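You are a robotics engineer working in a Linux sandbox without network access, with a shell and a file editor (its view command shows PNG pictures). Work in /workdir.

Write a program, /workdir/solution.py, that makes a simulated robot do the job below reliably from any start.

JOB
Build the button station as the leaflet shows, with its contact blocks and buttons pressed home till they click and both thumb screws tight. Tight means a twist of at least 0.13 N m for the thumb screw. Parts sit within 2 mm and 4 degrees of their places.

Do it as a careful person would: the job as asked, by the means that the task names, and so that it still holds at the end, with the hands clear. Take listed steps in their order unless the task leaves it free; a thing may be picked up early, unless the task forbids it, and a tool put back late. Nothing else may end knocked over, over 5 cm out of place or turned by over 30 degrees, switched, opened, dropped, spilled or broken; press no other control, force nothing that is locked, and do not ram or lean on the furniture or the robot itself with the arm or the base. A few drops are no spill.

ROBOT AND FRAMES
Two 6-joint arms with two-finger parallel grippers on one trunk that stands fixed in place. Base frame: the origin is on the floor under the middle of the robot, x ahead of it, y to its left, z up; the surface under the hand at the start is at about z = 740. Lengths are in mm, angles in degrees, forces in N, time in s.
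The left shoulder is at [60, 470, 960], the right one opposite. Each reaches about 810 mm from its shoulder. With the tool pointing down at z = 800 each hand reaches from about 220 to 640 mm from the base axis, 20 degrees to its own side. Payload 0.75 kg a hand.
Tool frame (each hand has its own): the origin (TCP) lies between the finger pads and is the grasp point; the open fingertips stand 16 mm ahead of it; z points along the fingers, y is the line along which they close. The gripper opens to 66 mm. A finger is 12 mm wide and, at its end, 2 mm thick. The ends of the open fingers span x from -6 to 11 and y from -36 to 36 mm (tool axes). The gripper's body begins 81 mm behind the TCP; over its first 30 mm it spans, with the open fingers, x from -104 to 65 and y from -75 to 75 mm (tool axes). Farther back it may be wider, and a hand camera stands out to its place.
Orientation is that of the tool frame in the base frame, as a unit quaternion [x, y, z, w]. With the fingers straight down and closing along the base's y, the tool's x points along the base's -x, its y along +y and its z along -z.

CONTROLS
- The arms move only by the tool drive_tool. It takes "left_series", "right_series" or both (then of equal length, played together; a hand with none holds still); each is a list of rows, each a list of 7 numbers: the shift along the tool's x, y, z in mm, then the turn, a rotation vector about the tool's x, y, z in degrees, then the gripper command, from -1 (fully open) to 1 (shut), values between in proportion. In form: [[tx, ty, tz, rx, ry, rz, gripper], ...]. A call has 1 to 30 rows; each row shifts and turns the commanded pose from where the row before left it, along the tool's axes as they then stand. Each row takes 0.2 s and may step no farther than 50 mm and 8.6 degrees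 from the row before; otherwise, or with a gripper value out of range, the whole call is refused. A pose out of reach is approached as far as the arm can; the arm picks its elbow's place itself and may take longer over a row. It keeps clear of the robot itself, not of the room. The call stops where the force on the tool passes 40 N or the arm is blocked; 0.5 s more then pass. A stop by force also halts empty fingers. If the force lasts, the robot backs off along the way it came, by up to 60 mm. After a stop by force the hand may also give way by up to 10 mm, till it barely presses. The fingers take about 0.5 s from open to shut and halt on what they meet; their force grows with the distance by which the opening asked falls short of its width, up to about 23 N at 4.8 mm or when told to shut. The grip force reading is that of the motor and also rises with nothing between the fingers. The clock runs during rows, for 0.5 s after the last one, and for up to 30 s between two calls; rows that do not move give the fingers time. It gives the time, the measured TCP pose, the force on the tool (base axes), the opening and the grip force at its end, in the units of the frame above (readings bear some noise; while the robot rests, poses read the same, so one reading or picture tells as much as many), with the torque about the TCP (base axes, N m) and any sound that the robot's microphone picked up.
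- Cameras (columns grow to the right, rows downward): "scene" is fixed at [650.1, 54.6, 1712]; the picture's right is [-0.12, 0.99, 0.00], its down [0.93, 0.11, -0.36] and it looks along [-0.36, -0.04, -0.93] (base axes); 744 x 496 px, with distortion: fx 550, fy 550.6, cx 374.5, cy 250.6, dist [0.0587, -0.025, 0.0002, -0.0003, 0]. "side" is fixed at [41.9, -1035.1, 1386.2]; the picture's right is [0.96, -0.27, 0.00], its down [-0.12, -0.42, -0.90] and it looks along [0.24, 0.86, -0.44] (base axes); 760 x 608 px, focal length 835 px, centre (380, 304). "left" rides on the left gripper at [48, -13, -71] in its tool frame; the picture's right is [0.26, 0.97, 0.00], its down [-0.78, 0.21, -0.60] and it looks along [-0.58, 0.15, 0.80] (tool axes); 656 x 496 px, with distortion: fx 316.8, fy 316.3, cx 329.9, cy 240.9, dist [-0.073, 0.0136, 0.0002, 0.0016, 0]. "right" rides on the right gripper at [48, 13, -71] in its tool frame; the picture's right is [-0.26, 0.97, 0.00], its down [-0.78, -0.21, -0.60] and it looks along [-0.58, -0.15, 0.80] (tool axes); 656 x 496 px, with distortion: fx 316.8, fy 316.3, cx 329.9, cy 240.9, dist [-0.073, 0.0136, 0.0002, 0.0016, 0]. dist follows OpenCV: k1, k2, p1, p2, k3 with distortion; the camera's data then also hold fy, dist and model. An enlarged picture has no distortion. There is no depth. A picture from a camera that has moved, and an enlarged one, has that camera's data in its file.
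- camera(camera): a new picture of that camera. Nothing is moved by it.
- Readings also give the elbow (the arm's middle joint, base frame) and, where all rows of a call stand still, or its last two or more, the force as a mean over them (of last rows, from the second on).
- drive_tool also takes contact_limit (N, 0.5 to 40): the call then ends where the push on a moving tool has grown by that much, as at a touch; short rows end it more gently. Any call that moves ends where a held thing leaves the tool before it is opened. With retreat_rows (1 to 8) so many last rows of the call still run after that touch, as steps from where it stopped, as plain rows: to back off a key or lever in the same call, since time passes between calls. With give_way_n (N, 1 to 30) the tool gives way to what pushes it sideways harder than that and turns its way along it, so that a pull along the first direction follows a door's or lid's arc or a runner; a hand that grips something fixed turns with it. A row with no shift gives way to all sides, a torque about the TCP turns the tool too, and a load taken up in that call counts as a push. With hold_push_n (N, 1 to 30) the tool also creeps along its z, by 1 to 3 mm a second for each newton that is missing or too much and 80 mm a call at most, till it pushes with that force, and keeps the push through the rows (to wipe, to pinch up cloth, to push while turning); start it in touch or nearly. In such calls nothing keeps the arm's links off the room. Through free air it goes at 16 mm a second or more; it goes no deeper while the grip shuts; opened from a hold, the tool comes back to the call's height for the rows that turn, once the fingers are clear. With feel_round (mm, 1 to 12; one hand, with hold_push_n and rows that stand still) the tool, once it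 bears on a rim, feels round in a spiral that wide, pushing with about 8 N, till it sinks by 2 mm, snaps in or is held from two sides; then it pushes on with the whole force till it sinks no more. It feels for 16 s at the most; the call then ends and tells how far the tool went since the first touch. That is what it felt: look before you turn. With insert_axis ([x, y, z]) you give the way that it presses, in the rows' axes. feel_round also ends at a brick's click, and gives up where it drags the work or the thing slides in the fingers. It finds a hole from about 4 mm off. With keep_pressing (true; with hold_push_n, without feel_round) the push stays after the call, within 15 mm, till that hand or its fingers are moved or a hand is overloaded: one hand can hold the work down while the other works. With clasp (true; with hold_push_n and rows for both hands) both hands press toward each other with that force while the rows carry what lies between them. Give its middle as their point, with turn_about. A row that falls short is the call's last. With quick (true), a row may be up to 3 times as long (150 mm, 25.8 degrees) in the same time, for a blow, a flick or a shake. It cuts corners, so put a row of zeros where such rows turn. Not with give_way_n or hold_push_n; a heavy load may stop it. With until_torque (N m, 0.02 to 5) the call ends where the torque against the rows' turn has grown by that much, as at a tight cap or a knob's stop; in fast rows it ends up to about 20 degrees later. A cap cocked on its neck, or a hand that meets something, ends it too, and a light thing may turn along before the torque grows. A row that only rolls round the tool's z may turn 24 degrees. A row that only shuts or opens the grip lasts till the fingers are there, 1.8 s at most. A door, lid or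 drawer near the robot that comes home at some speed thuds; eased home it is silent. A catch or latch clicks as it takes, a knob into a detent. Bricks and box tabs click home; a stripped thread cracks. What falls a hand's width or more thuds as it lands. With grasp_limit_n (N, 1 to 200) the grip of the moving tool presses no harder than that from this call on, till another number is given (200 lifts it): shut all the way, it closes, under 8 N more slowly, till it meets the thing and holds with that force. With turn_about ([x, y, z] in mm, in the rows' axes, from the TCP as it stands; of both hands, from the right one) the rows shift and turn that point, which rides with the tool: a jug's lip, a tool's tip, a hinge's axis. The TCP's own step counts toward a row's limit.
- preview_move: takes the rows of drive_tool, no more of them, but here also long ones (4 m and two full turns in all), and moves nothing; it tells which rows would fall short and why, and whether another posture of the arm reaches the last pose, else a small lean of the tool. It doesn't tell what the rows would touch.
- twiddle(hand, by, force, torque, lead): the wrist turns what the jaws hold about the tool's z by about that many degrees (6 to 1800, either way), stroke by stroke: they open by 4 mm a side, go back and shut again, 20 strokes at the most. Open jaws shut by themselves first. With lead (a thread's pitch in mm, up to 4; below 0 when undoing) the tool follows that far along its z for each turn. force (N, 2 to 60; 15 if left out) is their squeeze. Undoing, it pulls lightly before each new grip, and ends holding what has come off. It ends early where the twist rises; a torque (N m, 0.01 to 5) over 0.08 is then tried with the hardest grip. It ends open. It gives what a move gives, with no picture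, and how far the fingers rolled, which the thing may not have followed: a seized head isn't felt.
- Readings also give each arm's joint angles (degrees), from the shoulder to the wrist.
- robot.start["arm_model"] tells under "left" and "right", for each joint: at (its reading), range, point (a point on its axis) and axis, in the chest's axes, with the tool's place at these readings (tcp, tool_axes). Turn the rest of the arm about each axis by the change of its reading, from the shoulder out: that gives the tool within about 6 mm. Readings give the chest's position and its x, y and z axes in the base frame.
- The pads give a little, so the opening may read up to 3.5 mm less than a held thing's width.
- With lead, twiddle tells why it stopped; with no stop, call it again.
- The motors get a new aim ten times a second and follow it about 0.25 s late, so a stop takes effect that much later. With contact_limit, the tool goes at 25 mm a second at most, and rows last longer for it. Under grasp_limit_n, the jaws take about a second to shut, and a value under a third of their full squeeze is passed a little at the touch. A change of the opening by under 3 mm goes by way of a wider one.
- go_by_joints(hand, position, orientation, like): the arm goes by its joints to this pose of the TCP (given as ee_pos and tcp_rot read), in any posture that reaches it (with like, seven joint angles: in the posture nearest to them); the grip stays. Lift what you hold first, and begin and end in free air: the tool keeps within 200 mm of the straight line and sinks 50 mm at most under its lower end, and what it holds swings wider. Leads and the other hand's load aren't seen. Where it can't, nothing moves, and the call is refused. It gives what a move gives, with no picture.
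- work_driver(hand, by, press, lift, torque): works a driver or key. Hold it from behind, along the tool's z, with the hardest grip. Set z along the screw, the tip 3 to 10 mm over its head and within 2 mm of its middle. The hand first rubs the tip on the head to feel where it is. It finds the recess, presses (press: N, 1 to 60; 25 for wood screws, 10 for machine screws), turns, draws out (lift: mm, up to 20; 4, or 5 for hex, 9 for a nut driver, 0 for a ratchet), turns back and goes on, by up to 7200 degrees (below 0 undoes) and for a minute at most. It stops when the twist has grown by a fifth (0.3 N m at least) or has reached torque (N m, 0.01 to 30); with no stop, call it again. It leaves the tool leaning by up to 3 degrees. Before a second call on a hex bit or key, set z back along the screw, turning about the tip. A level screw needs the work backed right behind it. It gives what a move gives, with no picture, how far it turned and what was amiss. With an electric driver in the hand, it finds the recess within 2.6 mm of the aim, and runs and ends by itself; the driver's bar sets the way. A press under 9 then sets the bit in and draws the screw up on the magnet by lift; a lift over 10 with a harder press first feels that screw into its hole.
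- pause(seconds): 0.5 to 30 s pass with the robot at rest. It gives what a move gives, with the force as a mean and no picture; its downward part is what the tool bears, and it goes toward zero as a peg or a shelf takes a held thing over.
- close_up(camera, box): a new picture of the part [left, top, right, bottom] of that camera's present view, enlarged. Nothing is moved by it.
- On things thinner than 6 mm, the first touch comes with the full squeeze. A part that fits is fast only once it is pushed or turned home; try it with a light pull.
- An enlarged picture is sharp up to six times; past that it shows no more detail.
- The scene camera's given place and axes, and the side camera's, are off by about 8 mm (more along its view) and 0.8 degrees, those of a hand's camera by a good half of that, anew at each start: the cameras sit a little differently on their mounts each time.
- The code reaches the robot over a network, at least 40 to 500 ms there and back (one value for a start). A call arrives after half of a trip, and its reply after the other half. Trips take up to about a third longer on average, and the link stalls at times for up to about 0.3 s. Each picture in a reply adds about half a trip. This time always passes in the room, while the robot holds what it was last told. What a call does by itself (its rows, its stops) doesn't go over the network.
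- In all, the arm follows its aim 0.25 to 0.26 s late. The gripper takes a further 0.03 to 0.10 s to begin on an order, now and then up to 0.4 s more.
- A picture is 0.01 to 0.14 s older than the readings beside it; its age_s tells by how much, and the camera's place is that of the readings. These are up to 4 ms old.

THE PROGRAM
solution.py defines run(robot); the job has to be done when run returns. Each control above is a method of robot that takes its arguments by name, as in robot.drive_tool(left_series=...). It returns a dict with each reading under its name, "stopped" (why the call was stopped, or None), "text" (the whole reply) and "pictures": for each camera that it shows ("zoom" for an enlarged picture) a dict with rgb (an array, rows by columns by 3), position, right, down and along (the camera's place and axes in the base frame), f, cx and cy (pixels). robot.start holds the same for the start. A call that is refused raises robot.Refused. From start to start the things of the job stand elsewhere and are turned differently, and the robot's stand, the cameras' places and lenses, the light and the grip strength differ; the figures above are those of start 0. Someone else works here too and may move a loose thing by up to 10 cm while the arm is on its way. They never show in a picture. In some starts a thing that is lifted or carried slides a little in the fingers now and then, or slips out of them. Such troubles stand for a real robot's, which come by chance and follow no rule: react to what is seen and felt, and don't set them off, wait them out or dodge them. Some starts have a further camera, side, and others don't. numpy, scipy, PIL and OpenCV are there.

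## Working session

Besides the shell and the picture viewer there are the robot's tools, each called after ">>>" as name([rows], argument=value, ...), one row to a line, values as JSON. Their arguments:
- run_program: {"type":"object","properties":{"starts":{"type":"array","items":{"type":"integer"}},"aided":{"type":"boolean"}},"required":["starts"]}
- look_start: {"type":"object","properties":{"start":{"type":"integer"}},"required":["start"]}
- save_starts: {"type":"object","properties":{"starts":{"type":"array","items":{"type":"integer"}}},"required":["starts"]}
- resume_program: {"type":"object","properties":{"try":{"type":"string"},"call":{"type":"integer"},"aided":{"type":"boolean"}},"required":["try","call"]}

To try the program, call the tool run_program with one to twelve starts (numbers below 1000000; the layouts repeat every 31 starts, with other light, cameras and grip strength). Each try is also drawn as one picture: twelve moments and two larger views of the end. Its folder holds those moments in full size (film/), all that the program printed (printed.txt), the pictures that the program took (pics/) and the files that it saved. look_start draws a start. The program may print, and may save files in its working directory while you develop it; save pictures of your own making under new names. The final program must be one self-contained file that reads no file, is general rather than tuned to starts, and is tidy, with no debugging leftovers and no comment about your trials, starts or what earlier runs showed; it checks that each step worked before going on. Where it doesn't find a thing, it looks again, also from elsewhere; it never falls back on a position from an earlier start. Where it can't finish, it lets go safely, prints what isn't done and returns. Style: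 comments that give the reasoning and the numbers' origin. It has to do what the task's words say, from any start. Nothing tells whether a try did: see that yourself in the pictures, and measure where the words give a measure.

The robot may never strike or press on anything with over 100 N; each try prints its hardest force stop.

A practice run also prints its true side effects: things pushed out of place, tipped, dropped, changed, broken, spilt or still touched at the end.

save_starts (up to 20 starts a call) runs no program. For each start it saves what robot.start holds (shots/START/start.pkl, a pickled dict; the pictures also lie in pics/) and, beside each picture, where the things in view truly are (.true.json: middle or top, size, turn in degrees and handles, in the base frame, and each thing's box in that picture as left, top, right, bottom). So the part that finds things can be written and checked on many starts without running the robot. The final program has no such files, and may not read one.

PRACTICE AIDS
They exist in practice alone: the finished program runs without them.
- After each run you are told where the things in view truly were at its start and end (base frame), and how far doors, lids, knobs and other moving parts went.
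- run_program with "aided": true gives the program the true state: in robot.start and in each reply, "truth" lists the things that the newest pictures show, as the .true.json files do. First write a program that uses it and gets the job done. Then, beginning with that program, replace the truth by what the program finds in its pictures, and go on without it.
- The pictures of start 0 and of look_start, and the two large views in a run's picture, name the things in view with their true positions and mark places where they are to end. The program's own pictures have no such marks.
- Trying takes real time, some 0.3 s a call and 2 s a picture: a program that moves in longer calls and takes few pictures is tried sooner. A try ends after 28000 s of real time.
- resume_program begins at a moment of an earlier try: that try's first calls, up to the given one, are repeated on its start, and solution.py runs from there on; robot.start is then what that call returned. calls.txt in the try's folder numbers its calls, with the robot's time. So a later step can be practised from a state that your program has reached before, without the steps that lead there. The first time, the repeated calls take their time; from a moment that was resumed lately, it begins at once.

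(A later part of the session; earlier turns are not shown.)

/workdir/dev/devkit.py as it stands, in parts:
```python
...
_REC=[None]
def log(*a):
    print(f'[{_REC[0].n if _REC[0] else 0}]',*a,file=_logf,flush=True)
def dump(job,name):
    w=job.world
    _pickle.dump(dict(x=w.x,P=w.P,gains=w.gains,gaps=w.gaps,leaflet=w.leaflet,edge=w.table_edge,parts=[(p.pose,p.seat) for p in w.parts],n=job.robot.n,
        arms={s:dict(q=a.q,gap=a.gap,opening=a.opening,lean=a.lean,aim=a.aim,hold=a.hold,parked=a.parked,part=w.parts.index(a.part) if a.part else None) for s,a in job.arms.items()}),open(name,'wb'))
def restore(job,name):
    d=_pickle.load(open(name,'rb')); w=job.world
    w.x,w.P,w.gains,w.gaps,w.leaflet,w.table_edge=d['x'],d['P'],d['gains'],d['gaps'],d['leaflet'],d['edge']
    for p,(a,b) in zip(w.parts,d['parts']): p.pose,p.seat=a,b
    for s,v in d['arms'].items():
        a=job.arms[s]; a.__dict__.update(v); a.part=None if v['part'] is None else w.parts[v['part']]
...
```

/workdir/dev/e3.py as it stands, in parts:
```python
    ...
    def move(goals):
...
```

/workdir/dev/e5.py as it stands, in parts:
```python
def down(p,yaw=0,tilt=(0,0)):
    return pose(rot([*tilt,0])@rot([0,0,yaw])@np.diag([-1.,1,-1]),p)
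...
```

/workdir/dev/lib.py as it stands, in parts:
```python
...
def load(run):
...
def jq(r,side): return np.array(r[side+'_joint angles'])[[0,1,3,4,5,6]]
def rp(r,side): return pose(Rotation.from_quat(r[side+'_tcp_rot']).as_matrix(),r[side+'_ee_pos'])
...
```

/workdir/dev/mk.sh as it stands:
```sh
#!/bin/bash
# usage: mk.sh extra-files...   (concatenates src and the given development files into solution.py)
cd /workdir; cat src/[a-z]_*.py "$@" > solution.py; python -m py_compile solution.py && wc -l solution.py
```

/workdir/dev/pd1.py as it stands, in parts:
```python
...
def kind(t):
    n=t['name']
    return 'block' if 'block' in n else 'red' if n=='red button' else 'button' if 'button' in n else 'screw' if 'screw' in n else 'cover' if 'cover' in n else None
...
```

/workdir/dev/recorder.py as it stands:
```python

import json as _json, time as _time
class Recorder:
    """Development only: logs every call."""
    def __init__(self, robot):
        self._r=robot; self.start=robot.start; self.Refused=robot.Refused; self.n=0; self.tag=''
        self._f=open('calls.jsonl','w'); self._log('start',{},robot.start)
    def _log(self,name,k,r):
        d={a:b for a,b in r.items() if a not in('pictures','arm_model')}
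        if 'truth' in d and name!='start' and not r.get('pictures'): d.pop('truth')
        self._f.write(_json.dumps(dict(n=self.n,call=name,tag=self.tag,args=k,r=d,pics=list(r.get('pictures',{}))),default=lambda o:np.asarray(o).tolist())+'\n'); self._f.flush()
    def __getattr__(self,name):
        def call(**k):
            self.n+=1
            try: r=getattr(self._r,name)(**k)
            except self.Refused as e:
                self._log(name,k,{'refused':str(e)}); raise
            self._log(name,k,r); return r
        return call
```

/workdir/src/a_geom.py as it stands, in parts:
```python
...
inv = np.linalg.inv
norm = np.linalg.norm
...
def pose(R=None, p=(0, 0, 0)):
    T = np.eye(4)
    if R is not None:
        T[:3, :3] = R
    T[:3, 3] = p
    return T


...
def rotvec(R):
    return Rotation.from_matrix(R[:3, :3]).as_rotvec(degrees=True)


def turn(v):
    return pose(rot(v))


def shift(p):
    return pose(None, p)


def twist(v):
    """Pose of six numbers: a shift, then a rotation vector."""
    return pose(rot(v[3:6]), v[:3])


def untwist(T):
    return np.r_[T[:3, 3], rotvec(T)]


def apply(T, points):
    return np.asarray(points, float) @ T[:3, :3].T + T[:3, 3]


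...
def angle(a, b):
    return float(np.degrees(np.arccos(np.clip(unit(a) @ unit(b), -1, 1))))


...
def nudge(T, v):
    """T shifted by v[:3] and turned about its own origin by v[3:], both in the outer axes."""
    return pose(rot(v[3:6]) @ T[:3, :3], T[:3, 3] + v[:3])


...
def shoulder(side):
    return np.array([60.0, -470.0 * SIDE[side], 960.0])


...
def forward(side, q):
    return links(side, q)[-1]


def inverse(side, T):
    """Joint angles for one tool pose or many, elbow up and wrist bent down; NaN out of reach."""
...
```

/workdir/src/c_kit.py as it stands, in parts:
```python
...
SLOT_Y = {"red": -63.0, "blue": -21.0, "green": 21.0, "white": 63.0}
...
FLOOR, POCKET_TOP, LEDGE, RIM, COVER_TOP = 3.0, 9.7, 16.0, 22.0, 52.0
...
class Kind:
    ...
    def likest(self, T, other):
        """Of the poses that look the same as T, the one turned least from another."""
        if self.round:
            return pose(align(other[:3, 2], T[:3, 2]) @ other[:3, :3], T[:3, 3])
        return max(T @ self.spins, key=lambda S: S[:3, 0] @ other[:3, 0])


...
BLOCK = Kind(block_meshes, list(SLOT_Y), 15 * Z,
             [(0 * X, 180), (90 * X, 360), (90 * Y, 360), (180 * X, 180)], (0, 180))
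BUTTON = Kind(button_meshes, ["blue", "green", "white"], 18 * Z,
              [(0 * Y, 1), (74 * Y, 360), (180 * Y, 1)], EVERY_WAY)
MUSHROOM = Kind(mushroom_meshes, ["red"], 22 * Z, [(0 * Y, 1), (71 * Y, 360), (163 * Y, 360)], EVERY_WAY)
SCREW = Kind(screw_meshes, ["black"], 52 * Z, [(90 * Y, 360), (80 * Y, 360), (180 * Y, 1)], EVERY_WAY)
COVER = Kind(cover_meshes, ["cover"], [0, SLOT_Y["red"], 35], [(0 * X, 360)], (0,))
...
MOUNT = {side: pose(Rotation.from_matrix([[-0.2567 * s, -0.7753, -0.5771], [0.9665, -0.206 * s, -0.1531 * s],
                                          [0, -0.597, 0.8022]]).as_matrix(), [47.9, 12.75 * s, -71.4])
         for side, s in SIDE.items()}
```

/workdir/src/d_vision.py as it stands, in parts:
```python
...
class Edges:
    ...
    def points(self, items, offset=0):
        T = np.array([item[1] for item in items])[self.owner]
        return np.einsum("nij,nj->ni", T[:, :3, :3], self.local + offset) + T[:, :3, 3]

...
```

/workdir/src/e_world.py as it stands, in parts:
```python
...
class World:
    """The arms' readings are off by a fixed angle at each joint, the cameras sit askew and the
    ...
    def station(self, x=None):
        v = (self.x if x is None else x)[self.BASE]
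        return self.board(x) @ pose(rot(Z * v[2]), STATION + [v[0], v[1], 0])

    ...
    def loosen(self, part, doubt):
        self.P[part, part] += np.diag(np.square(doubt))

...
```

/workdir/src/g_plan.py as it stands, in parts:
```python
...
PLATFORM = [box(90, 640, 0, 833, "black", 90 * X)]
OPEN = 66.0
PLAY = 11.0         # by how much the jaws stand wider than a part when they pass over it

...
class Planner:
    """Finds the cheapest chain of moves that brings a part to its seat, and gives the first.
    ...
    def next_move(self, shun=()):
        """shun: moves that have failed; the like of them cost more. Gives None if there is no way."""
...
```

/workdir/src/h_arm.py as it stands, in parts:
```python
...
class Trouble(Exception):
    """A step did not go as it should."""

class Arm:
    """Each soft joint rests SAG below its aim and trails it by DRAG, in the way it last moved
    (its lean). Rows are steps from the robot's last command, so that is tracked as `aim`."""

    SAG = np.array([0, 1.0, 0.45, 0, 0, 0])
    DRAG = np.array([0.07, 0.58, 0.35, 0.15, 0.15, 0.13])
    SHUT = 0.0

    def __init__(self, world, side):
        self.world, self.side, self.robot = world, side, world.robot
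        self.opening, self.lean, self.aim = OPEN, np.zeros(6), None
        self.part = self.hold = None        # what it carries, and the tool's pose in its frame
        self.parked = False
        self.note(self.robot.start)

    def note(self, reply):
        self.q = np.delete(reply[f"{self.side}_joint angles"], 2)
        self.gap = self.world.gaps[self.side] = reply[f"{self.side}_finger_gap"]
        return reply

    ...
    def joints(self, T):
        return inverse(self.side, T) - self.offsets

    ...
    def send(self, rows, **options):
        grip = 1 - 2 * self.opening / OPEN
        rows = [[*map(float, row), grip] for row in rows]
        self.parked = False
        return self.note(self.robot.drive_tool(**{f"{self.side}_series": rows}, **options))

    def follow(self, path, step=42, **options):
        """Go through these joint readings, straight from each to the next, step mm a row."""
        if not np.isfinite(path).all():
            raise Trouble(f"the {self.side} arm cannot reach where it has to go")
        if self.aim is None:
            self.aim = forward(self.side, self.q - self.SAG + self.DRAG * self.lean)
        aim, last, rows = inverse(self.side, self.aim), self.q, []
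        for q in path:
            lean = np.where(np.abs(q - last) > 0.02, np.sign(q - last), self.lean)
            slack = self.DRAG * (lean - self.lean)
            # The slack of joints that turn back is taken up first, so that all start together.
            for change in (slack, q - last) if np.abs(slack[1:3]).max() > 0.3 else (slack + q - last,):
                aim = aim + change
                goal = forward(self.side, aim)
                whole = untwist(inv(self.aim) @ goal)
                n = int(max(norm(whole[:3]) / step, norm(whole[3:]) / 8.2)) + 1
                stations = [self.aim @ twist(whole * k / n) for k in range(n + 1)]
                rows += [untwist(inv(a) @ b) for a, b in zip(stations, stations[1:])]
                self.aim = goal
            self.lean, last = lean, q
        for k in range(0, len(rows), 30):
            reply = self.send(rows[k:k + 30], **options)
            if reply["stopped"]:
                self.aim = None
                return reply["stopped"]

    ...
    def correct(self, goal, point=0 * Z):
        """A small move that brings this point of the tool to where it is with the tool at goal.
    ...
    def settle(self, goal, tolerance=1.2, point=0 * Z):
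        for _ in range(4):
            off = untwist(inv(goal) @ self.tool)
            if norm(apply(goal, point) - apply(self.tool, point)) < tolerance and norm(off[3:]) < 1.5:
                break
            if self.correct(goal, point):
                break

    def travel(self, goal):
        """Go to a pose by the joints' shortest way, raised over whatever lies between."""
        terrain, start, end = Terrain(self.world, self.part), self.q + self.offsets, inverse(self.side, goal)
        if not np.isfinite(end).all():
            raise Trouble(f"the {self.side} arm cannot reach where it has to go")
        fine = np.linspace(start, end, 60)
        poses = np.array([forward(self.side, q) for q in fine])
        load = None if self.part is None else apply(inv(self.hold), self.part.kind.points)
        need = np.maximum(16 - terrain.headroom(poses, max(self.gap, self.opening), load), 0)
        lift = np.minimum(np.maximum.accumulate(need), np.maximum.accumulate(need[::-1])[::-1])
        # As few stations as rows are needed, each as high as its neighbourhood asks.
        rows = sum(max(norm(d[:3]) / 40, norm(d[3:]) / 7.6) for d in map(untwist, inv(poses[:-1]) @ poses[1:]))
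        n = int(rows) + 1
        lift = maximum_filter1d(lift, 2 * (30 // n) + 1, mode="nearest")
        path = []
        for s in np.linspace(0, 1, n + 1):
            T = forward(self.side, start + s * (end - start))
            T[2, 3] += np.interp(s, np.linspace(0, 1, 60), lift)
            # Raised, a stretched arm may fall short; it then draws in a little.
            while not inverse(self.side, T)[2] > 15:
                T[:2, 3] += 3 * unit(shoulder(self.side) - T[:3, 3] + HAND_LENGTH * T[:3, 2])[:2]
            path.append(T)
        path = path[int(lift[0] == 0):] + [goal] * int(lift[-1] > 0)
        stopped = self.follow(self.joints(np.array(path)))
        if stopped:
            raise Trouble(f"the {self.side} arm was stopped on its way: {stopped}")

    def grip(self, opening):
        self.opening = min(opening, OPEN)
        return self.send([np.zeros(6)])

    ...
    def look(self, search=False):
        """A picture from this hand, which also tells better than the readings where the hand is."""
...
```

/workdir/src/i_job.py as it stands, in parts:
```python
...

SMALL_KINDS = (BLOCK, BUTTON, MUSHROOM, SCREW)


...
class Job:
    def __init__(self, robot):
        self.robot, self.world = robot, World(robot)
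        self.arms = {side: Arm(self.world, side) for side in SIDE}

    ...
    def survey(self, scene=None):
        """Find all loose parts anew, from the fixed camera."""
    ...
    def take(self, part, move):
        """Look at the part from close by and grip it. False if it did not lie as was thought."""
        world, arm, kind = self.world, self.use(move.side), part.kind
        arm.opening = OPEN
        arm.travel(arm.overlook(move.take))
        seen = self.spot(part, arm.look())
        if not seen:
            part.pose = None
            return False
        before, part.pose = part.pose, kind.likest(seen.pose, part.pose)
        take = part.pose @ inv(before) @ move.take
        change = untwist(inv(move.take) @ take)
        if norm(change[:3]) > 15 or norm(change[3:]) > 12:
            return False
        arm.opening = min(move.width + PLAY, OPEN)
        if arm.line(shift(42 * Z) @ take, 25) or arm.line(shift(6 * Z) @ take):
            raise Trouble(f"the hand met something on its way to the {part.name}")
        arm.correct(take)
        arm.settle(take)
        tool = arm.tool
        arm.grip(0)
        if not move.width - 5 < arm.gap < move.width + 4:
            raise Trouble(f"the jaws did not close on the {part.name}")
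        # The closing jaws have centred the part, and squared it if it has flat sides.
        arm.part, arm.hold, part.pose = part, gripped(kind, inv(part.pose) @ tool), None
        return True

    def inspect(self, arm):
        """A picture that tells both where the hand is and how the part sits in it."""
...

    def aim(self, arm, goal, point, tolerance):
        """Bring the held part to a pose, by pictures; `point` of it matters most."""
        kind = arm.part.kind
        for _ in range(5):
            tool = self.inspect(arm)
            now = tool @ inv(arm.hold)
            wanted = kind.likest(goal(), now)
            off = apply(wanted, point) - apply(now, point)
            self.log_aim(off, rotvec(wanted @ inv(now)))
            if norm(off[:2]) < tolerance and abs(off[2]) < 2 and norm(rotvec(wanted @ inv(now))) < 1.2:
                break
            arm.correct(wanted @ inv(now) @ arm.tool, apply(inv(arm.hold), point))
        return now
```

```bash
cd /workdir; cat runs/013_start0/log.txt | cut -c1-250 | tail -n +9
```

```text
[23] tan 0 F [0.5, 0.5, -0.4] [0.03, -0.04, 0.02] e [ 0.03 -0.05 -0.02 -0.02 -0.06  0.07] dq [ 0.03 -0.05 -0.02 -0.02 -0.06  0.07] dp [ 0.  -0.6  0.6] None
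[26] rad 4 F [-4.3, 7.5, 1.4] [-0.02, -0.06, 0.0] e [ 0.07 -0.63  0.37  0.05 -0.    0.1 ] dq [ 0.07  0.33 -1.55  0.04  0.96  0.11] dp [ 1.2 -3.9  4.4] None
[29] rad 8 F [-5.9, 10.9, 3.6] [-0.1, -0.1, -0.01] e [ 0.1  -0.75  0.68  0.07  0.11  0.09] dq [ 0.11  1.21 -3.23  0.06  2.07  0.12] dp [ 2.  -6.2  4. ] None
[32] rad 0 F [4.7, -7.1, 2.8] [0.09, 0.11, -0.03] e [ 0.11  0.34 -0.9   0.08 -0.18  0.06] dq [ 0.11  0.34 -0.9   0.08 -0.18  0.06] dp [ 1.1 -4.5  1.2] None
[35] rad -4 F [6.2, -8.9, 0.7] [0.09, 0.04, 0.01] e [-0.07  0.35 -0.72  0.05 -0.29  0.02] dq [-0.07 -0.58  1.13  0.06 -1.21  0.  ] dp [0.4 0.4 0.2] None
[38] rad -8 F [7.5, -11.4, -1.6] [0.05, 0.06, 0.0] e [-0.11  0.57 -1.1   0.03 -0.56  0.02] dq [-0.11 -1.25  2.53  0.04 -2.38 -0.01] dp [ 0.1  2.  -0. ] None
[41] rad 0 F [-2.9, 6.3, 0.3] [-0.03, -0.05, -0.02] e [-0.1  -0.59  0.39  0.06 -0.3  -0.04] dq [-0.1  -0.59  0.39  0.06 -0.3  -0.04] dp [ 1.1 -0.3  3.9] None
[44] down 4 F [-2.6, 4.9, 2.4] [0.03, 0.0, -0.01] e [-0.07 -0.66  0.25  0.05  0.09  0.01] dq [-0.07 -0.26  0.29  0.06 -0.34  0.  ] dp [ 0.7 -0.2  1.2] None
[47] down 8 F [-5.0, 9.3, 7.5] [-0.03, -0.04, 0.04] e [-0.1  -0.91  0.13  0.05  0.42  0.06] dq [-0.1  -0.12  0.19  0.06 -0.43  0.05] dp [ 1.1 -0.4  0.3] None
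[50] down 12 F [-5.8, 10.5, 10.4] [-0.1, -0.09, 0.04] e [-0.12 -1.14 -0.07  0.04  0.58  0.11] dq [-0.12  0.07 -0.    0.04 -0.69  0.09] dp [ 2.  -1.4 -0.6] None
[53] down 0 F [-0.5, 1.4, -0.2] [-0.09, 0.02, -0.04] e [-0.12  0.01  0.06  0.04 -0.29  0.1 ] dq [-0.12  0.01  0.06  0.04 -0.29  0.1 ] dp [ 1.2 -0.1 -0.3] None
```

View /workdir/runs/013_start0/film.png

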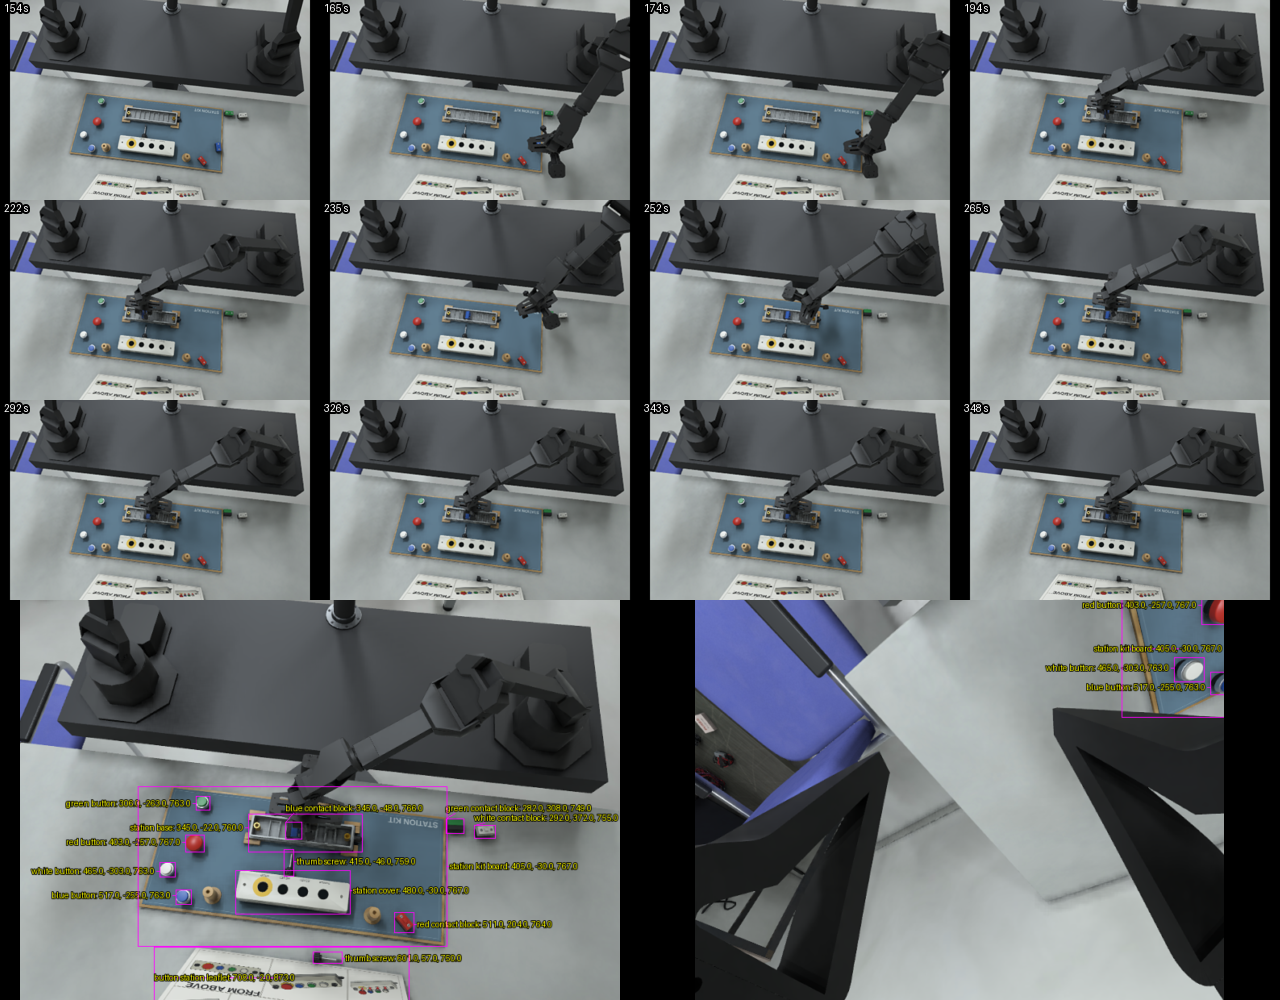

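```bash
cd /workdir; export OMP_NUM_THREADS=1; cat > /tmp/n.py <<'EOF'
exec(open('/workdir/dev/lib.py').read())
for run in ('012_start0','013_start0'):
    L=load(run); A=[];B=[]
    for i,c in enumerate(L[1:],1):
        if c['pics']==['left'] and 'clock' in L[i-1]['r']:
            d=json.load(open(c['file']+'.json')); T=pose(Rotation.from_matrix(np.column_stack([d['right'],d['down'],d['along']])).as_matrix(),d['position'])@inv(MOUNT['left'])
            r=L[i-1]['r']
            A.append(rp(r,'left')[:3,3]-T[:3,3]); B.append(forward('left',jq(r,'left'))[:3,3]-T[:3,3])
    print(np.mean(A,0),np.std(A,0),np.mean(B,0),np.std(B,0))
print(L[2]['r'].keys(), L[1]['r'].keys())
EOF
python /tmp/n.py
```

```text
[-0.09  0.16 -0.25] [0.25 0.19 0.22] [ 0.    0.16 -0.23] [0.33 0.29 0.34]
[-0.09  0.24 -0.21] [0.16 0.14 0.13] [ 0.01  0.2  -0.14] [0.3  0.22 0.31]
dict_keys(['stopped', 'text', 'taken']) dict_keys(['stopped', 'text', 'clock', 'left_ee_pos', 'left_tcp_rot', 'left_force', 'left_mean force', 'left_torque', 'left_finger_gap', 'left_grip_force', 'left_joint angles', 'left_elbow', 'right_ee_pos', 'right_tcp_rot', 'right_force', 'right_mean force', 'right_torque', 'right_finger_gap', 'right_grip_force', 'right_joint angles', 'right_elbow', 'chest position', 'chest axes', 'stops so far'])
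```

```bash
cd /workdir; python - <<'EOF'
s=open('src/h_arm.py').read()
a=s.index('class Arm:'); b=s.index('    def __init__')
s=s[:a]+'''class Arm:
    """Each soft joint rests SAG below its aim and trails it by DRAG, in the way it last moved
    (its lean). Rows are steps from the robot's last command, so that is tracked as `aim`."""

    SAG = np.array([0, 1.2, 0.45, 0, 0, 0])
    DRAG = np.array([0.12, 0.62, 0.38, 0.15, 0.15, 0.13])
    # N mm for each degree that a joint is held back from its aim, measured against a fixed stop.
    STIFFNESS = np.array([750, 4600, 4000, 180, 650, 180.0])

'''+s[b:]
a=s.index('    def follow('); b=s.index('    def travel(')
s=s[:a]+'''    def steer(self, aims, step, **options):
        """Move the joints' aims through these angles, straight from each to the next, step mm a row."""
        if not np.isfinite(aims).all():
            raise Trouble(f"the {self.side} arm cannot reach where it has to go")
        rows = []
        for aim in aims:
            goal = forward(self.side, aim)
            whole = untwist(inv(self.aim) @ goal)
            n = int(max(norm(whole[:3]) / step, norm(whole[3:]) / min(8.2, step / 2))) + 1
            stations = [self.aim @ twist(whole * k / n) for k in range(n + 1)]
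            rows += [untwist(inv(a) @ b) for a, b in zip(stations, stations[1:])]
            self.aim = goal
        self.heard = ""
        for k in range(0, len(rows), 30):
            reply = self.send(rows[k:k + 30], **options)
            if reply["stopped"]:
                self.aim = None
                return reply["stopped"]

    def follow(self, path, step=42, pushes=None):
        """Go through these joint readings; gives the reason if the robot stopped short.

        pushes: by how much more the joints are to aim at each of them, to bear on something.
        """
        if self.aim is None:
            self.aim = forward(self.side, self.q - self.SAG + self.DRAG * self.lean)
        aim, last, aims = inverse(self.side, self.aim), self.q, []
        for q, push in zip(path, np.zeros_like(path) if pushes is None else pushes):
            lean = np.where(np.abs(q - last) > 0.02, np.sign(q - last), self.lean)
            slack = self.DRAG * (lean - self.lean)
            # The slack of joints that turn back is taken up first, so that all start together.
            if np.abs(slack[1:3]).max() > 0.3 and pushes is None:
                aims.append(aim + slack)
            aim, self.lean, last = aim + slack + q - last, lean, q
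            aims.append(aim + push)
        return self.steer(aims, step)

    def line(self, goal, step=20):
        """Move straight to a pose."""
        start = self.tool
        whole = np.r_[goal[:3, 3] - start[:3, 3], rotvec(goal @ inv(start))]
        n = int(norm(whole[:3]) / 25) + 1
        return self.follow(self.joints(np.array([nudge(start, whole * k / n) for k in range(1, n + 1)])), step)

    def rates(self, q, point):
        """How a point of the tool moves and turns for a degree of each joint."""
        here, *near = (forward(self.side, q + self.offsets + d) @ shift(point)
                       for d in np.vstack([0 * q, 0.01 * np.eye(6)]))
        return np.column_stack([np.r_[T[:3, 3] - here[:3, 3], rotvec(T @ inv(here))] for T in near]) * 100

    def toward(self, goal, point, q):
        """The readings, near q, that put a point of the tool where it is with the tool at goal.

        The first three joints stick and slip by millimetres, and the wrist far less. So they
        stay as they are wherever the wrist can make up for it by leaning a degree or so.
        """
        wanted = self.joints(goal)
        if np.isfinite(wanted).all():
            J = self.rates(wanted, point) * np.array([[10], [10], [1], [1], [1], [1.5]])
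            for moving in ([3, 4, 5], [1, 3, 4, 5], [0, 3, 4, 5], [0, 1, 3, 4, 5]):
                off = q - wanted
                off[moving] -= np.linalg.lstsq(J[:, moving], J @ off, rcond=None)[0]
                if norm(J @ off) < 1.3:
                    return wanted + off
        return wanted

    def creep(self, goal, point=PADS):
        """A short, exact move."""
        return self.follow([self.toward(goal, point, self.q)], 8)

    def bear(self, steps, point):
        """Go through (tool pose, force) pairs, from free air. The arm is a spring, so the force is
        had by aiming beyond the pose; a hand that meets nothing goes that much too far."""
        path, pushes = [self.q], []
        for T, force in steps:
            path.append(self.toward(T, point, path[-1]))
            pushes.append(self.rates(path[-1], point)[:3].T @ force * np.degrees(1) / self.STIFFNESS)
        return self.follow(path[1:], 8, pushes)

    def relax(self):
        """Aim each joint where it is, so that nothing springs when the jaws open."""
        self.lean = np.zeros(6)
        if self.aim is not None:
            self.steer([self.q - self.SAG], 20)

'''+s[b:]
s=s.replace('''        self.parked = False
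        return self.note(self.robot.drive_tool(**{f"{self.side}_series": rows}, **options))''','''        self.parked = False
        reply = self.note(self.robot.drive_tool(**{f"{self.side}_series": rows}, **options))
        self.heard += "".join(line for line in reply["text"].splitlines() if line.startswith("heard"))
        return reply''')
s=s.replace("self.opening, self.lean, self.aim = OPEN, np.zeros(6), None","self.opening, self.lean, self.aim, self.heard = OPEN, np.zeros(6), None, \"\"")
open('src/h_arm.py','w').write(s)
s=open('src/g_plan.py').read()
s=s.replace("OPEN = 66.0\n","PADS = np.array([3.0, 0, 11])        # where the pads bear on a part\nOPEN = 66.0\n")
open('src/g_plan.py','w').write(s)
s=open('src/i_job.py').read()
s=s.replace('''        if arm.line(shift(42 * Z) @ take, 25) or arm.line(shift(6 * Z) @ take):
            raise Trouble(f"the hand met something on its way to the {part.name}")
        arm.correct(take)
        arm.settle(take)
        tool = arm.tool
''','''        if (arm.line(shift(42 * Z) @ take, 25) or arm.creep(shift(26 * Z) @ take)
                or arm.creep(shift(8 * Z) @ take) or arm.creep(take)):
            raise Trouble(f"the hand met something on its way to the {part.name}")
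        tool = arm.tool
        self.log_take(untwist(inv(take) @ tool))
''')
a=s.index('    def aim(')
s=s[:a]+'''    def aim(self, arm, goal, point, heights, tolerance):
        """Lower the held part to these heights over a pose, by pictures; `point` of it matters most.

        Gives the turn and shift from where the part is to where the joints' readings put it.
        """
        heights = list(heights)
        for _ in range(len(heights) + 4):
            now = self.inspect(arm) @ inv(arm.hold)
            error = arm.tool @ inv(arm.hold) @ inv(now)
            wanted = arm.part.kind.likest(goal(), now)
            off = apply(wanted, point) - apply(now, point)
            self.log_aim(off, rotvec(wanted @ inv(now)))
            if not heights and norm(off[:2]) < tolerance:
                return error
            # The shoulder is exact only on its way down.
            height = min(heights.pop(0), -off[2]) if heights else -off[2]
            if arm.creep(error @ shift(height * Z) @ wanted @ arm.hold, apply(inv(arm.hold), point)):
                break
        raise Trouble(f"the {arm.part.name} could not be lined up with its place")
'''
open('src/i_job.py','w').write(s)
EOF
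cat >> dev/devkit.py <<'EOF'
Job.log_take=lambda self,off: log('take off',off.round(1))
EOF
cat > dev/x2.py <<'EOF'

def run(robot):
    robot=_REC[0]=Recorder(robot); job=Job(robot); w=job.world
    restore(job,'/workdir/runs/%s/world.pkl'%BASE_RUN)
    for part in w.blocks:
        seat=shift([0,SLOT_Y[part.colour],FLOOR])
        m=Planner(w,part,w.station()@seat).next_move()
        if not m or not m.final: log('skip',part.name); continue
        log(part.name,m.side,m.final,m.total)
        ok=job.take(part,m); arm=job.arms[m.side]; log('took',ok,arm.gap)
        if not ok: continue
        seat=BLOCK.likest(seat,inv(w.station())@m.goal)
        u=np.sign(apply(inv(w.station()@seat),shoulder(arm.side)))*[1,1,0]
        C=u*[17,8.9,0]; tilt=np.cross(Z,u*[3,6,0])
        def at(z,back,share): return w.station()@seat@shift(C-back*u*[2.6,3.5,0]+(6.7+z)*Z)@turn(share*tilt)@shift(-C)
        arm.travel(at(26,1,1)@arm.hold)
        err=job.aim(arm,lambda: at(0,1,1),C,[14,4],1.2)
        R=(w.station()@seat)[:3,:3]; P=apply(inv(arm.hold),C)
        def show(name):
            tool=job.inspect(arm); T=inv(w.station()@seat)@tool@inv(arm.hold)
            log(name,'corner',((apply(T,C)-C)*(u+Z)).round(1),'rot',rotvec(T).round(1),'tilt',tilt,arm.heard,'e',(arm.q-inverse(arm.side,arm.aim)).round(1) if arm.aim is not None else None)
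        steps=[(at(-1.6,1,1),-3*Z),(at(-2.5,0,1),2.5*u-3*Z),(at(-2.5,0,1),2.5*u-3*Z),(at(-4,0,0),2*u-6*Z),(at(-6.7,0,0),-8*Z),(at(-6.7,0,0),-20*Z)]
        steps=[(err@T@arm.hold,R@f) for T,f in steps]
        # step by step, to watch
        path,pushes=[arm.q],[]
        for T,force in steps:
            path.append(arm.toward(T,P,path[-1])); pushes.append(arm.rates(path[-1],P)[:3].T@force*np.degrees(1)/arm.STIFFNESS)
        prev=0*arm.q
        for k in range(len(steps)):
            arm.q=path[k]; st=arm.follow([path[k+1]],8,[pushes[k]-prev]); prev=pushes[k]; log('push',pushes[k].round(1),st)
            if k!=2: show(k)
        arm.relax(); show('relaxed')
        r=arm.grip(27); arm.part=None; part.seat=seat
        t=arm.tool; arm.line(shift(50*Z)@t); log('up',(arm.tool[:3,3]-t[:3,3]).round(1))
        dump(job,f'after_{part.colour}.pkl')
    arm.look()
EOF
echo "BASE_RUN='010_start0'" > dev/base.py; dev/mk.sh dev/recorder.py dev/devkit.py dev/base.py dev/x2.py
```

```text
1727 solution.py
```

>>> resume_program(try="010_start0", call=30)

```text
start 0: the program ran to its end; ended at 309 s after 95 calls; force stops 0; side effects: none; picture: runs/014_start0/film.png
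truly, at the start (base frame, mm): station cover middle [480.0, -30.0, 767.0], turned -90.0 degrees; white contact block middle [292.0, 372.0, 755.0], turned 10.0 degrees; green contact block middle [289.0, 313.0, 755.0], turned -179.0 degrees; blue contact block middle [447.0, 268.0, 764.0], turned 100.0 degrees; red contact block middle [511.0, 204.0, 764.0], turned 135.0 degrees; white button middle [465.0, -303.0, 763.0], turned 114.0 degrees; green button middle [306.0, -263.0, 763.0], turned 178.0 degrees; blue button middle [517.0, -255.0, 763.0], turned -60.0 degrees; red button middle [403.0, -257.0, 767.0], turned 111.0 degrees; thumb screw middle [415.0, -48.0, 759.0], turned 90.0 degrees; thumb screw middle [601.0, 57.0, 750.0], turned -1.0 degrees; station base middle [345.0, -21.0, 760.0], turned -90.0 degrees; station kit board middle [405.0, -30.0, 767.0], turned -90.0 degrees
truly, at the end (base frame, mm): station cover middle [479.0, -29.0, 767.0], turned -90.0 degrees; white contact block middle [344.0, 33.0, 768.0], turned -90.0 degrees; green contact block middle [344.0, -9.0, 768.0], turned -90.0 degrees; blue contact block middle [343.0, -51.0, 768.0], turned -90.0 degrees; red contact block middle [510.0, 205.0, 764.0], turned 135.0 degrees; white button middle [463.0, -302.0, 763.0], turned 114.0 degrees; green button middle [304.0, -262.0, 763.0], turned 178.0 degrees; blue button middle [515.0, -254.0, 763.0], turned -60.0 degrees; red button middle [401.0, -256.0, 767.0], turned 111.0 degrees; thumb screw middle [414.0, -45.0, 759.0], turned 90.0 degrees; thumb screw middle [601.0, 57.0, 750.0], turned -1.0 degrees; station base middle [344.0, -21.0, 760.0], turned -90.0 degrees; station kit board middle [404.0, -29.0, 767.0], turned -90.0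 degrees; button station leaflet middle [708.0, -2.0, 873.0], turned -90.0 degrees
```

```bash
cd /workdir; grep -v learn runs/014_start0/log.txt | cut -c1-190 | head -60
```

```text
[0] skip red contact block
[0] blue contact block left True 2.0679619312286377
[6] take off [-0.7  0.4  0.5  0.   0.8 -0. ]
[7] took True 17.2
[10] aim [  1.4   0.4 -21.6] [-0.8 -0.2  0.3] sup 0.45 n 145 [-0.6 -0.1  0.5 -0.1 -0.3  0.5]
[12] aim [  0.4   0.  -13.8] [-0.7 -0.   0.1] sup 0.45 n 145 [-0.1  0.   0.2  0.  -0.   0.2]
[14] aim [ 0.2 -1.7 -2.6] [-1.2  0.  -0.2] sup 0.40 n 145 [-0.1 -0.3  0.3  0.   0.1  0.1]
[16] aim [-0.7 -0.3 -0.8] [-0.8  0.7 -0. ] sup 0.38 n 144 [ 0.2 -0.1  0.1  0.1  0.6  0.1]
[17] push [ 0.   0.4  0.2  0.2  0.1 -0. ] None
[18] 0 corner [-1.1 -1.7  3.8] rot [5.  3.3 0.1] tilt [ 6.  3. -0.]  e [ 0.1  0.2  0.7 -0.4 -0.3  0.4]
[19] push [ 0.8  0.5  0.5  1.4  1.3 -0.1] None
[20] 1 corner [0.7 1.3 0.5] rot [5.6 2.1 0.3] tilt [ 6.  3. -0.]  e [-0.6  1.9 -0.4 -1.  -1.   0.1]
[21] push [ 0.8  0.5  0.5  1.4  1.3 -0.1] None
[22] push [ 0.6  0.9  0.6  1.4  0.9 -0. ] None
[23] 3 corner [1. 2. 4.] rot [ 0.  -1.1  0.2] tilt [ 6.  3. -0.]  e [-0.8 -0.6  1.5 -0.6 -1.1 -0.1]
[24] push [ 0.   1.   0.6  0.4 -0.1  0. ] None
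[25] 4 corner [ 0.8  0.5 -0.3] rot [-0.1 -1.1 -0.1] tilt [ 6.  3. -0.] heard: snap e [-0.1 -0.4  0.9 -0.1  0.4 -0.3]
[26] push [ 0.   2.5  1.4  1.1 -0.2  0.1] None
[27] 5 corner [ 0.9  0.4 -0.2] rot [-0.1 -1.2 -0.2] tilt [ 6.  3. -0.]  e [-0.1 -1.9 -0.1 -0.7  0.3 -0.3]
[29] relaxed corner [ 0.9  0.5 -0. ] rot [-0.1 -1.3 -0.3] tilt [ 6.  3. -0.]  e [-0.   1.2  0.4  0.   0.   0. ]
[31] up [ 0.2  1.9 43.6]
[31] green contact block left True 0.03511274978518486
[38] take off [-0.6  0.3  1.1 -0.8 -0.3  0.3]
[39] took True 17.2
[42] aim [ -0.4  -0.9 -26.1] [ 0.2 -0.3 -0.1] sup 0.44 n 149 [-1.5  0.2 -1.  -0.1  0.2 -0.3]
[44] aim [  1.1  -1.6 -13. ] [-0.2 -0.6  0.1] sup 0.43 n 150 [ 0.1 -0.1 -0.4 -0.4  0.  -0.1]
[46] aim [ 1.3 -1.7 -2.2] [-0.2 -0.9  0. ] sup 0.40 n 150 [-0.  -0.1 -0.1 -0.4 -0.1 -0.1]
[48] aim [-0.6  0.1 -2.2] [ 0.3 -0.5  0.1] sup 0.43 n 144 [ 0.   0.1 -0.1 -0.4 -0.   0.1]
[49] push [ 0.   0.4  0.2 -0.2  0.  -0. ] None
[50] 0 corner [-3.4 -4.5  4.1] rot [6.6 2.7 0.2] tilt [ 6.  3. -0.]  e [-0.1  0.5  0.2 -0.1 -0.1 -0.1]
[51] push [ 0.6  0.5  0.5  0.7  1.2 -0.1] None
[52] 1 corner [1.3 0.3 2.4] rot [5.1 1.8 0.2] tilt [ 6.  3. -0.]  e [-0.9  0.4 -0.  -0.2 -1.  -0.4]
[53] push [ 0.6  0.5  0.5  0.7  1.2 -0.1] None
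[54] push [ 0.5  0.8  0.6  0.5  0.8 -0.1] None
[55] 3 corner [ 0.9  0.2 -0.7] rot [ 0.4 -0.4 -0.1] tilt [ 6.  3. -0.] heard: snap e [-0.8  0.   1.1 -0.  -1.  -0.6]
[56] push [ 0.   0.9  0.5 -0.3 -0.2  0. ] None
[57] 4 corner [ 0.8  0.1 -0.9] rot [-0.  -0.  -0.1] tilt [ 6.  3. -0.]  e [ 0.  -0.   0.5  0.1  0.8  0. ]
[58] push [ 0.   2.4  1.3 -0.8 -0.5  0. ] None
[59] 5 corner [ 0.6  0.2 -1. ] rot [-0.2  0.2 -0.2] tilt [ 6.  3. -0.]  e [ 0.2 -1.6 -0.   0.   0.7  0.4]
[61] relaxed corner [ 0.7  0.2 -0.9] rot [-0.2 -0.1 -0.2] tilt [ 6.  3. -0.]  e [-0.   1.2  0.4  0.   0.   0. ]
[63] up [-1.4  1.2 44.3]
[63] white contact block left True 0.0188104510307312
[70] take off [-0.3  0.7  0.7 -0.6 -0.5  0.1]
[71] took True 17.6
[73] aim [  4.7   0.7 -26.5] [ 0.1 -0.6  0.5] sup 0.50 n 148 [ 1.5  1.  -0.4  0.7 -0.2  0.3]
[75] aim [ -0.2  -0.5 -13.2] [0.1 0.7 0.2] sup 0.53 n 148 [ 0.   0.1 -0.1  0.5 -0.1  0.1]
[77] aim [ 0.8 -1.2 -3.7] [-0.1  0.5  0.3] sup 0.60 n 145 [ 0.1 -0.4 -0.2  0.3 -0.1  0.4]
[79] aim [ 0.6 -0.8 -2.4] [0.  0.6 0.1] sup 0.57 n 146 [ 0.  -0.1 -0.2  0.2 -0.1  0.1]
[80] push [ 0.   0.3  0.2 -0.2  0.  -0. ] None
[81] 0 corner [-2.6 -3.1  3.6] rot [-6.2 -3.7 -0.2] tilt [-6. -3.  0.]  e [ 0.   0.4  0.1  0.3  0.2 -0.4]
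[82] push [ 0.5  0.5  0.5  0.4  1.2 -0.2] None
[83] 1 corner [0.2 1.5 3.8] rot [-5.  -2.5  0.1] tilt [-6. -3.  0.]  e [-0.5  0.3 -0.3 -0.5 -0.7  0.4]
[84] push [ 0.5  0.5  0.5  0.4  1.2 -0.2] None
[85] push [ 0.4  0.8  0.6  0.2  0.8 -0.1] None
[86] 3 corner [-1.   0.4 -0.7] rot [-0.2 -0.  -0.2] tilt [-6. -3.  0.] heard: snap e [-0.4  0.2  0.5 -0.1 -0.9 -0.2]
[87] push [-0.   0.9  0.5 -0.4 -0.3  0. ] None
[88] 4 corner [-0.9  0.4 -0.9] rot [ 0.  -0.7 -0.2] tilt [-6. -3.  0.]  e [ 0.2 -0.1  0.4  0.1  0.8 -0.1]
[89] push [-0.   2.2  1.2 -1.1 -0.7  0. ] None
[90] 5 corner [-1.2  0.3 -1.2] rot [-0.  -1.1 -0.3] tilt [-6. -3.  0.]  e [ 0.3 -1.5 -0.2  0.3  0.9 -0. ]
[92] relaxed corner [-1.2  0.3 -1.2] rot [-0.1 -1.1 -0.3] tilt [-6. -3.  0.]  e [ 0.   1.1  0.7 -0.1 -0.2  0. ]
```

```bash
cd /workdir; cat dev/pl1.py | head -40; python - <<'EOF'
s=open('/workdir/src/i_job.py').read()
s=s.replace('''SMALL_KINDS = (BLOCK, BUTTON, MUSHROOM, SCREW)
''','''# How a part goes into its place, corner first: the corner of its lower edge (x, y), how far that
# is tipped down (degrees, along x and y), how far it is held back from its wall at first (mm),
# how deep the part goes (mm), and the force that presses it home (N). Blocks click at about 8 N.
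# The cover goes over a rim and not into one, so its corner is held outward.
ENTRY = {BLOCK: ((17, 8.9), (3, 6), (2.6, 3.5), POCKET_TOP - FLOOR, 16),
         BUTTON: ((0, 10.8), (0, 6), (0, 1.5), 14, 16),
         MUSHROOM: ((0, 10.8), (0, 6), (0, 1.5), 14, 16),
         COVER: ((29, 116), (4, 0.7), (-2.5, -2.5), RIM - LEDGE, 6)}
''')
s+='''
    def release(self, arm):
        """Open a little and rise straight up."""
        arm.relax()
        arm.grip(arm.gap + PLAY + 1)
        arm.part = None
        if arm.line(shift(45 * Z) @ arm.tool, 12):
            raise Trouble(f"the {arm.side} hand did not come clear")
        # The board is light and gives a little whenever something on it is pushed.
        self.world.loosen(World.BOARD, [1, 1, 0.2])
        self.world.loosen(World.BASE, [0.3, 0.3, 0.15])

    def set_down(self, arm, goal):
        part = arm.part
        arm.travel(shift(25 * Z) @ goal @ arm.hold)
        lowest = part.kind.points[(part.kind.points @ goal[2, :3]).argmin()]
        error = self.aim(arm, lambda: goal, lowest, [], 5)
        arm.bear([(error @ shift(z * Z) @ goal @ arm.hold, -force * Z) for z, force in ((8, 0), (0, 2))], PADS)
        self.release(arm)
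        part.pose = goal

    def enter(self, arm, seat):
        """Put the held part into its place in the station.

        The fits are within tenths of a millimetre, finer than the arm can aim; and as it gives
        way sideways at 0.1 N/mm, it cannot slide a part round in search of a hole either. So the
        part is tipped till one corner dips in anywhere, pushed to that corner's walls and righted.
        """
        world, part = self.world, arm.part
        corner, tilt, back, depth, press = ENTRY[part.kind]
        # Tipped toward the shoulder, the hand has less far to reach.
        signs = np.sign(apply(inv(world.station() @ seat), shoulder(arm.side)))[:2]
        corner, tilt, back = (np.r_[signs * v, 0] for v in (corner, tilt, back))

        def at(height, held_back, tipped):
            return (world.station() @ seat @ shift(corner - held_back * back + height * Z)
                    @ turn(tipped * np.cross(Z, tilt)) @ shift(-corner))

        arm.travel(at(depth + 24, 1, 1) @ arm.hold)
        error = self.aim(arm, lambda: at(depth, 1, 1), corner, [13, 4], 1.2)
        push = (world.station() @ seat)[:3, :3] @ np.sign(back)
        steps = [(at(depth - 1.6, 1, 1), -3 * Z), (at(depth - 2.5, 0, 1), 2 * push - 3 * Z),
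                 (at(depth - 3, 0, 1), 2.5 * push - 3 * Z), (at(depth - 4.5, 0, 0), 1.5 * push - 5 * Z),
                 (at(0, 0, 0), -6 * Z), (at(0, 0, 0), -press * Z)]
        arm.bear([(error @ T @ arm.hold, force) for T, force in steps], apply(inv(arm.hold), corner))
        clicked = "snap" in arm.heard
        self.log_enter(arm, seat)
        self.release(arm)
        part.seat = seat
'''
open('/workdir/src/i_job.py','w').write(s)
EOF
cat >> dev/devkit.py <<'EOF'
def _log_enter(self,arm,seat):
    heard=arm.heard; q=arm.q
    T=inv(self.world.station()@seat)@self.inspect(arm)@inv(arm.hold)
    log('entered',arm.part.name,untwist(T).round(1),heard,'e',(arm.q-inverse(arm.side,arm.aim)).round(1) if arm.aim is not None else None,f'sup {self.last.support:.2f}')
Job.log_enter=_log_enter
EOF
cat > dev/x4.py <<'EOF'

def run(robot):
    robot=_REC[0]=Recorder(robot); job=Job(robot); w=job.world
    restore(job,'/workdir/runs/%s/world.pkl'%BASE_RUN)
    for part in [w.cover]+w.buttons:
        seat=shift(LEDGE*Z) if part is w.cover else shift([0,SLOT_Y[part.colour],COVER_TOP-14])
        for _ in range(5):
            if part.pose is None: job.survey()
            m=Planner(w,part,w.station()@seat).next_move()
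            if not m: log('skip',part.name); break
            log(part.name,m.side,m.final,m.total,'tilt',angle(m.take[:3,2],-Z),angle(m.put[:3,2],-Z))
            ok=job.take(part,m); arm=job.arms[m.side]; log('took',ok,arm.gap)
            if not ok: continue
            if m.final:
                job.enter(arm,part.kind.likest(seat,inv(w.station())@m.goal)); break
            job.set_down(arm,m.goal)
        arm.look(); dump(job,f'after_{part.colour}.pkl')
EOF
echo "BASE_RUN='010_start3'" > dev/base.py; dev/mk.sh dev/recorder.py dev/devkit.py dev/base.py dev/x4.py; tail -2 runs/010_start3/calls.txt
```

```text
exec(open('/workdir/dev/det1.py').read().split("if __name__")[0])
TR=pickle.load(open('/workdir/dev/truth.pkl','rb'))
LF=pickle.load(open('/workdir/dev/leaflets.pkl','rb'))
def world_of(k,rng):
    w=World(None); tr=TR[k]; B=[t for t in tr if 'board' in t['name']][0]['centre']; w.x[:2]=B[:2]; w.table_edge=B[0]+TABLE_EDGE
    w.leaflet=w.board()@LF[k if k!=28 else 0]; sc=list(w.screws)
    for t in tr:
        kc=truth_kind(t)
        if not kc: continue
        kind,col=kc; p=sc.pop() if kind is SCREW else [p for p in w.parts if p.kind is kind and p.colour==col][0]
        if kind is COVER: R=rot(Z*(t['yaw']+90))
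        elif kind is BLOCK and t['tilt']>60: R=rot(Z*t['yaw'])@rot(90*X)
        elif kind is BLOCK:
            loc=np.array(t['centre'][:2])-B[:2]; i=(BOARD_HALF-abs(loc)).argmin(); R=rot(np.cross(Z,np.eye(3)[i]*np.sign(loc[i]))*t['tilt'])@rot(Z*(t['yaw']+90))
        else: R=rot(Z*(t['yaw']-90))@rot(Y*t['tilt'])
        mid=(kind.points.min(0)+kind.points.max(0))/2
        xy=np.array(t['centre'][:2])+(R@(kind.centre-mid))[:2]
        p.pose=kind.resting(R,xy,round(t['foot_top_z'][0])-.4 if kind is not SCREW or t['tilt']>100 else t['centre'][2]-9.75 if abs(t['tilt']-90)<1 else w.level(xy))
    return w
def seat_of(w,p):
    return shift([0,SLOT_Y[p.colour],FLOOR]) if p.kind is BLOCK else shift(LEDGE*Z) if p.kind is COVER else shift([0,SCREW_Y[w.screws.index(p)],24]) if p.kind is SCREW else shift([0,SLOT_Y[p.colour],38])
if __name__=='__main__':
  for k in map(int,sys.argv[1:]):
    rng=np.random.default_rng(k); w=world_of(k,rng); out=[]; t0=time.time()
    for p in w.parts:
        seat=seat_of(w,p); s=''
        for i in range(6):
            pl=Planner(w,p,w.station()@seat); m=pl.next_move()
            if m is None: s+='FAIL'+str((int(np.isfinite(pl.start(())[0]).sum()),int(np.isfinite(pl.table(pl.seat[None])[0]+pl.fitting).sum()),p.centre[:2].round().tolist(),round(angle(p.pose[:3,2],Z)))).replace(' ','').replace('.0',''); break
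            if i==0: c=m.total
            s+=m.side[0].upper() if not m.final else m.side[0]
            p.pose=m.goal
            if m.final: s+=f'{c:.0f}'; break
        p.pose=None; p.seat=seat if p.kind is not SCREW else seat@shift(-14*Z); out.append(s)
    print(k,w.x[:2],' '.join(out),round(time.time()-t0))
1769 solution.py
29 107.5 s close_up
30 107.9 s close_up
```

>>> resume_program(try="010_start3", call=30)

```text
start 3: the program crashed; ended at 166 s after 36 calls; force stops 0; side effects: bs head red is still touched; picture: runs/015_start3/film.png
truly, at the start (base frame, mm): station cover middle [530.0, -30.0, 767.0], turned -90.0 degrees; white contact block middle [303.0, 302.0, 755.0], turned -59.0 degrees; green contact block middle [293.0, -107.0, 755.0], turned -81.0 degrees; blue contact block middle [610.0, 67.0, 760.0], turned -100.0 degrees; red contact block middle [523.0, 182.0, 764.0], turned 106.0 degrees; white button middle [592.0, -283.0, 763.0], turned -2.0 degrees; green button middle [398.0, -257.0, 763.0], turned 138.0 degrees; blue button middle [471.0, -224.0, 763.0], turned -56.0 degrees; red button middle [395.0, -183.0, 767.0], turned 33.0 degrees; thumb screw middle [418.0, 130.0, 759.0], turned -38.0 degrees; thumb screw middle [339.0, -235.0, 759.0], turned 51.0 degrees; station base middle [395.0, -21.0, 760.0], turned -90.0 degrees; station kit board middle [455.0, -30.0, 767.0], turned -90.0 degrees; button station leaflet middle [765.0, -5.0, 873.0], turned -82.0 degrees
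truly, at the end (base frame, mm): station cover middle [396.0, -31.0, 783.0], turned -90.0 degrees; white contact block middle [303.0, 302.0, 755.0], turned -59.0 degrees; green contact block middle [293.0, -107.0, 755.0], turned -81.0 degrees; blue contact block middle [610.0, 67.0, 760.0], turned -100.0 degrees; red contact block middle [523.0, 182.0, 764.0], turned 106.0 degrees; white button middle [592.0, -283.0, 763.0], turned -2.0 degrees; green button middle [398.0, -257.0, 763.0], turned 138.0 degrees; blue button middle [471.0, -224.0, 763.0], turned -56.0 degrees; red button middle [396.0, -94.0, 806.0], turned 34.0 degrees; thumb screw middle [418.0, 130.0, 759.0], turned -38.0 degrees; thumb screw middle [339.0, -235.0, 759.0], turned 51.0 degrees; station base middle [396.0, -22.0, 760.0], turned -90.0 degrees; station kit board middle [455.0, -30.0, 767.0], turned -90.0 degrees; button station leaflet middle [765.0, -5.0, 873.0], turned -82.0 degrees
Traceback (most recent call last):
  File "solution.py", line 1767, in run
    job.enter(arm,part.kind.likest(seat,inv(w.station())@m.goal)); break
    ~~~~~~~~~^^^^^^^^^^^^^^^^^^^^^^^^^^^^^^^^^^^^^^^^^^^^^^^^^^^^
  File "solution.py", line 1693, in enter
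    self.log_enter(arm, seat)
    ~~~~~~~~~~~~~~^^^^^^^^^^^
  File "solution.py", line 1749, in _log_enter
    T=inv(self.world.station()@seat)@self.inspect(arm)@inv(arm.hold)
                                     ~~~~~~~~~~~~^^^^^
  File "solution.py", line 1623, in inspect
    raise Trouble(f"the {part.name} does not show between the fingers")
<run_path>.Trouble: the red button does not show between the fingers
```

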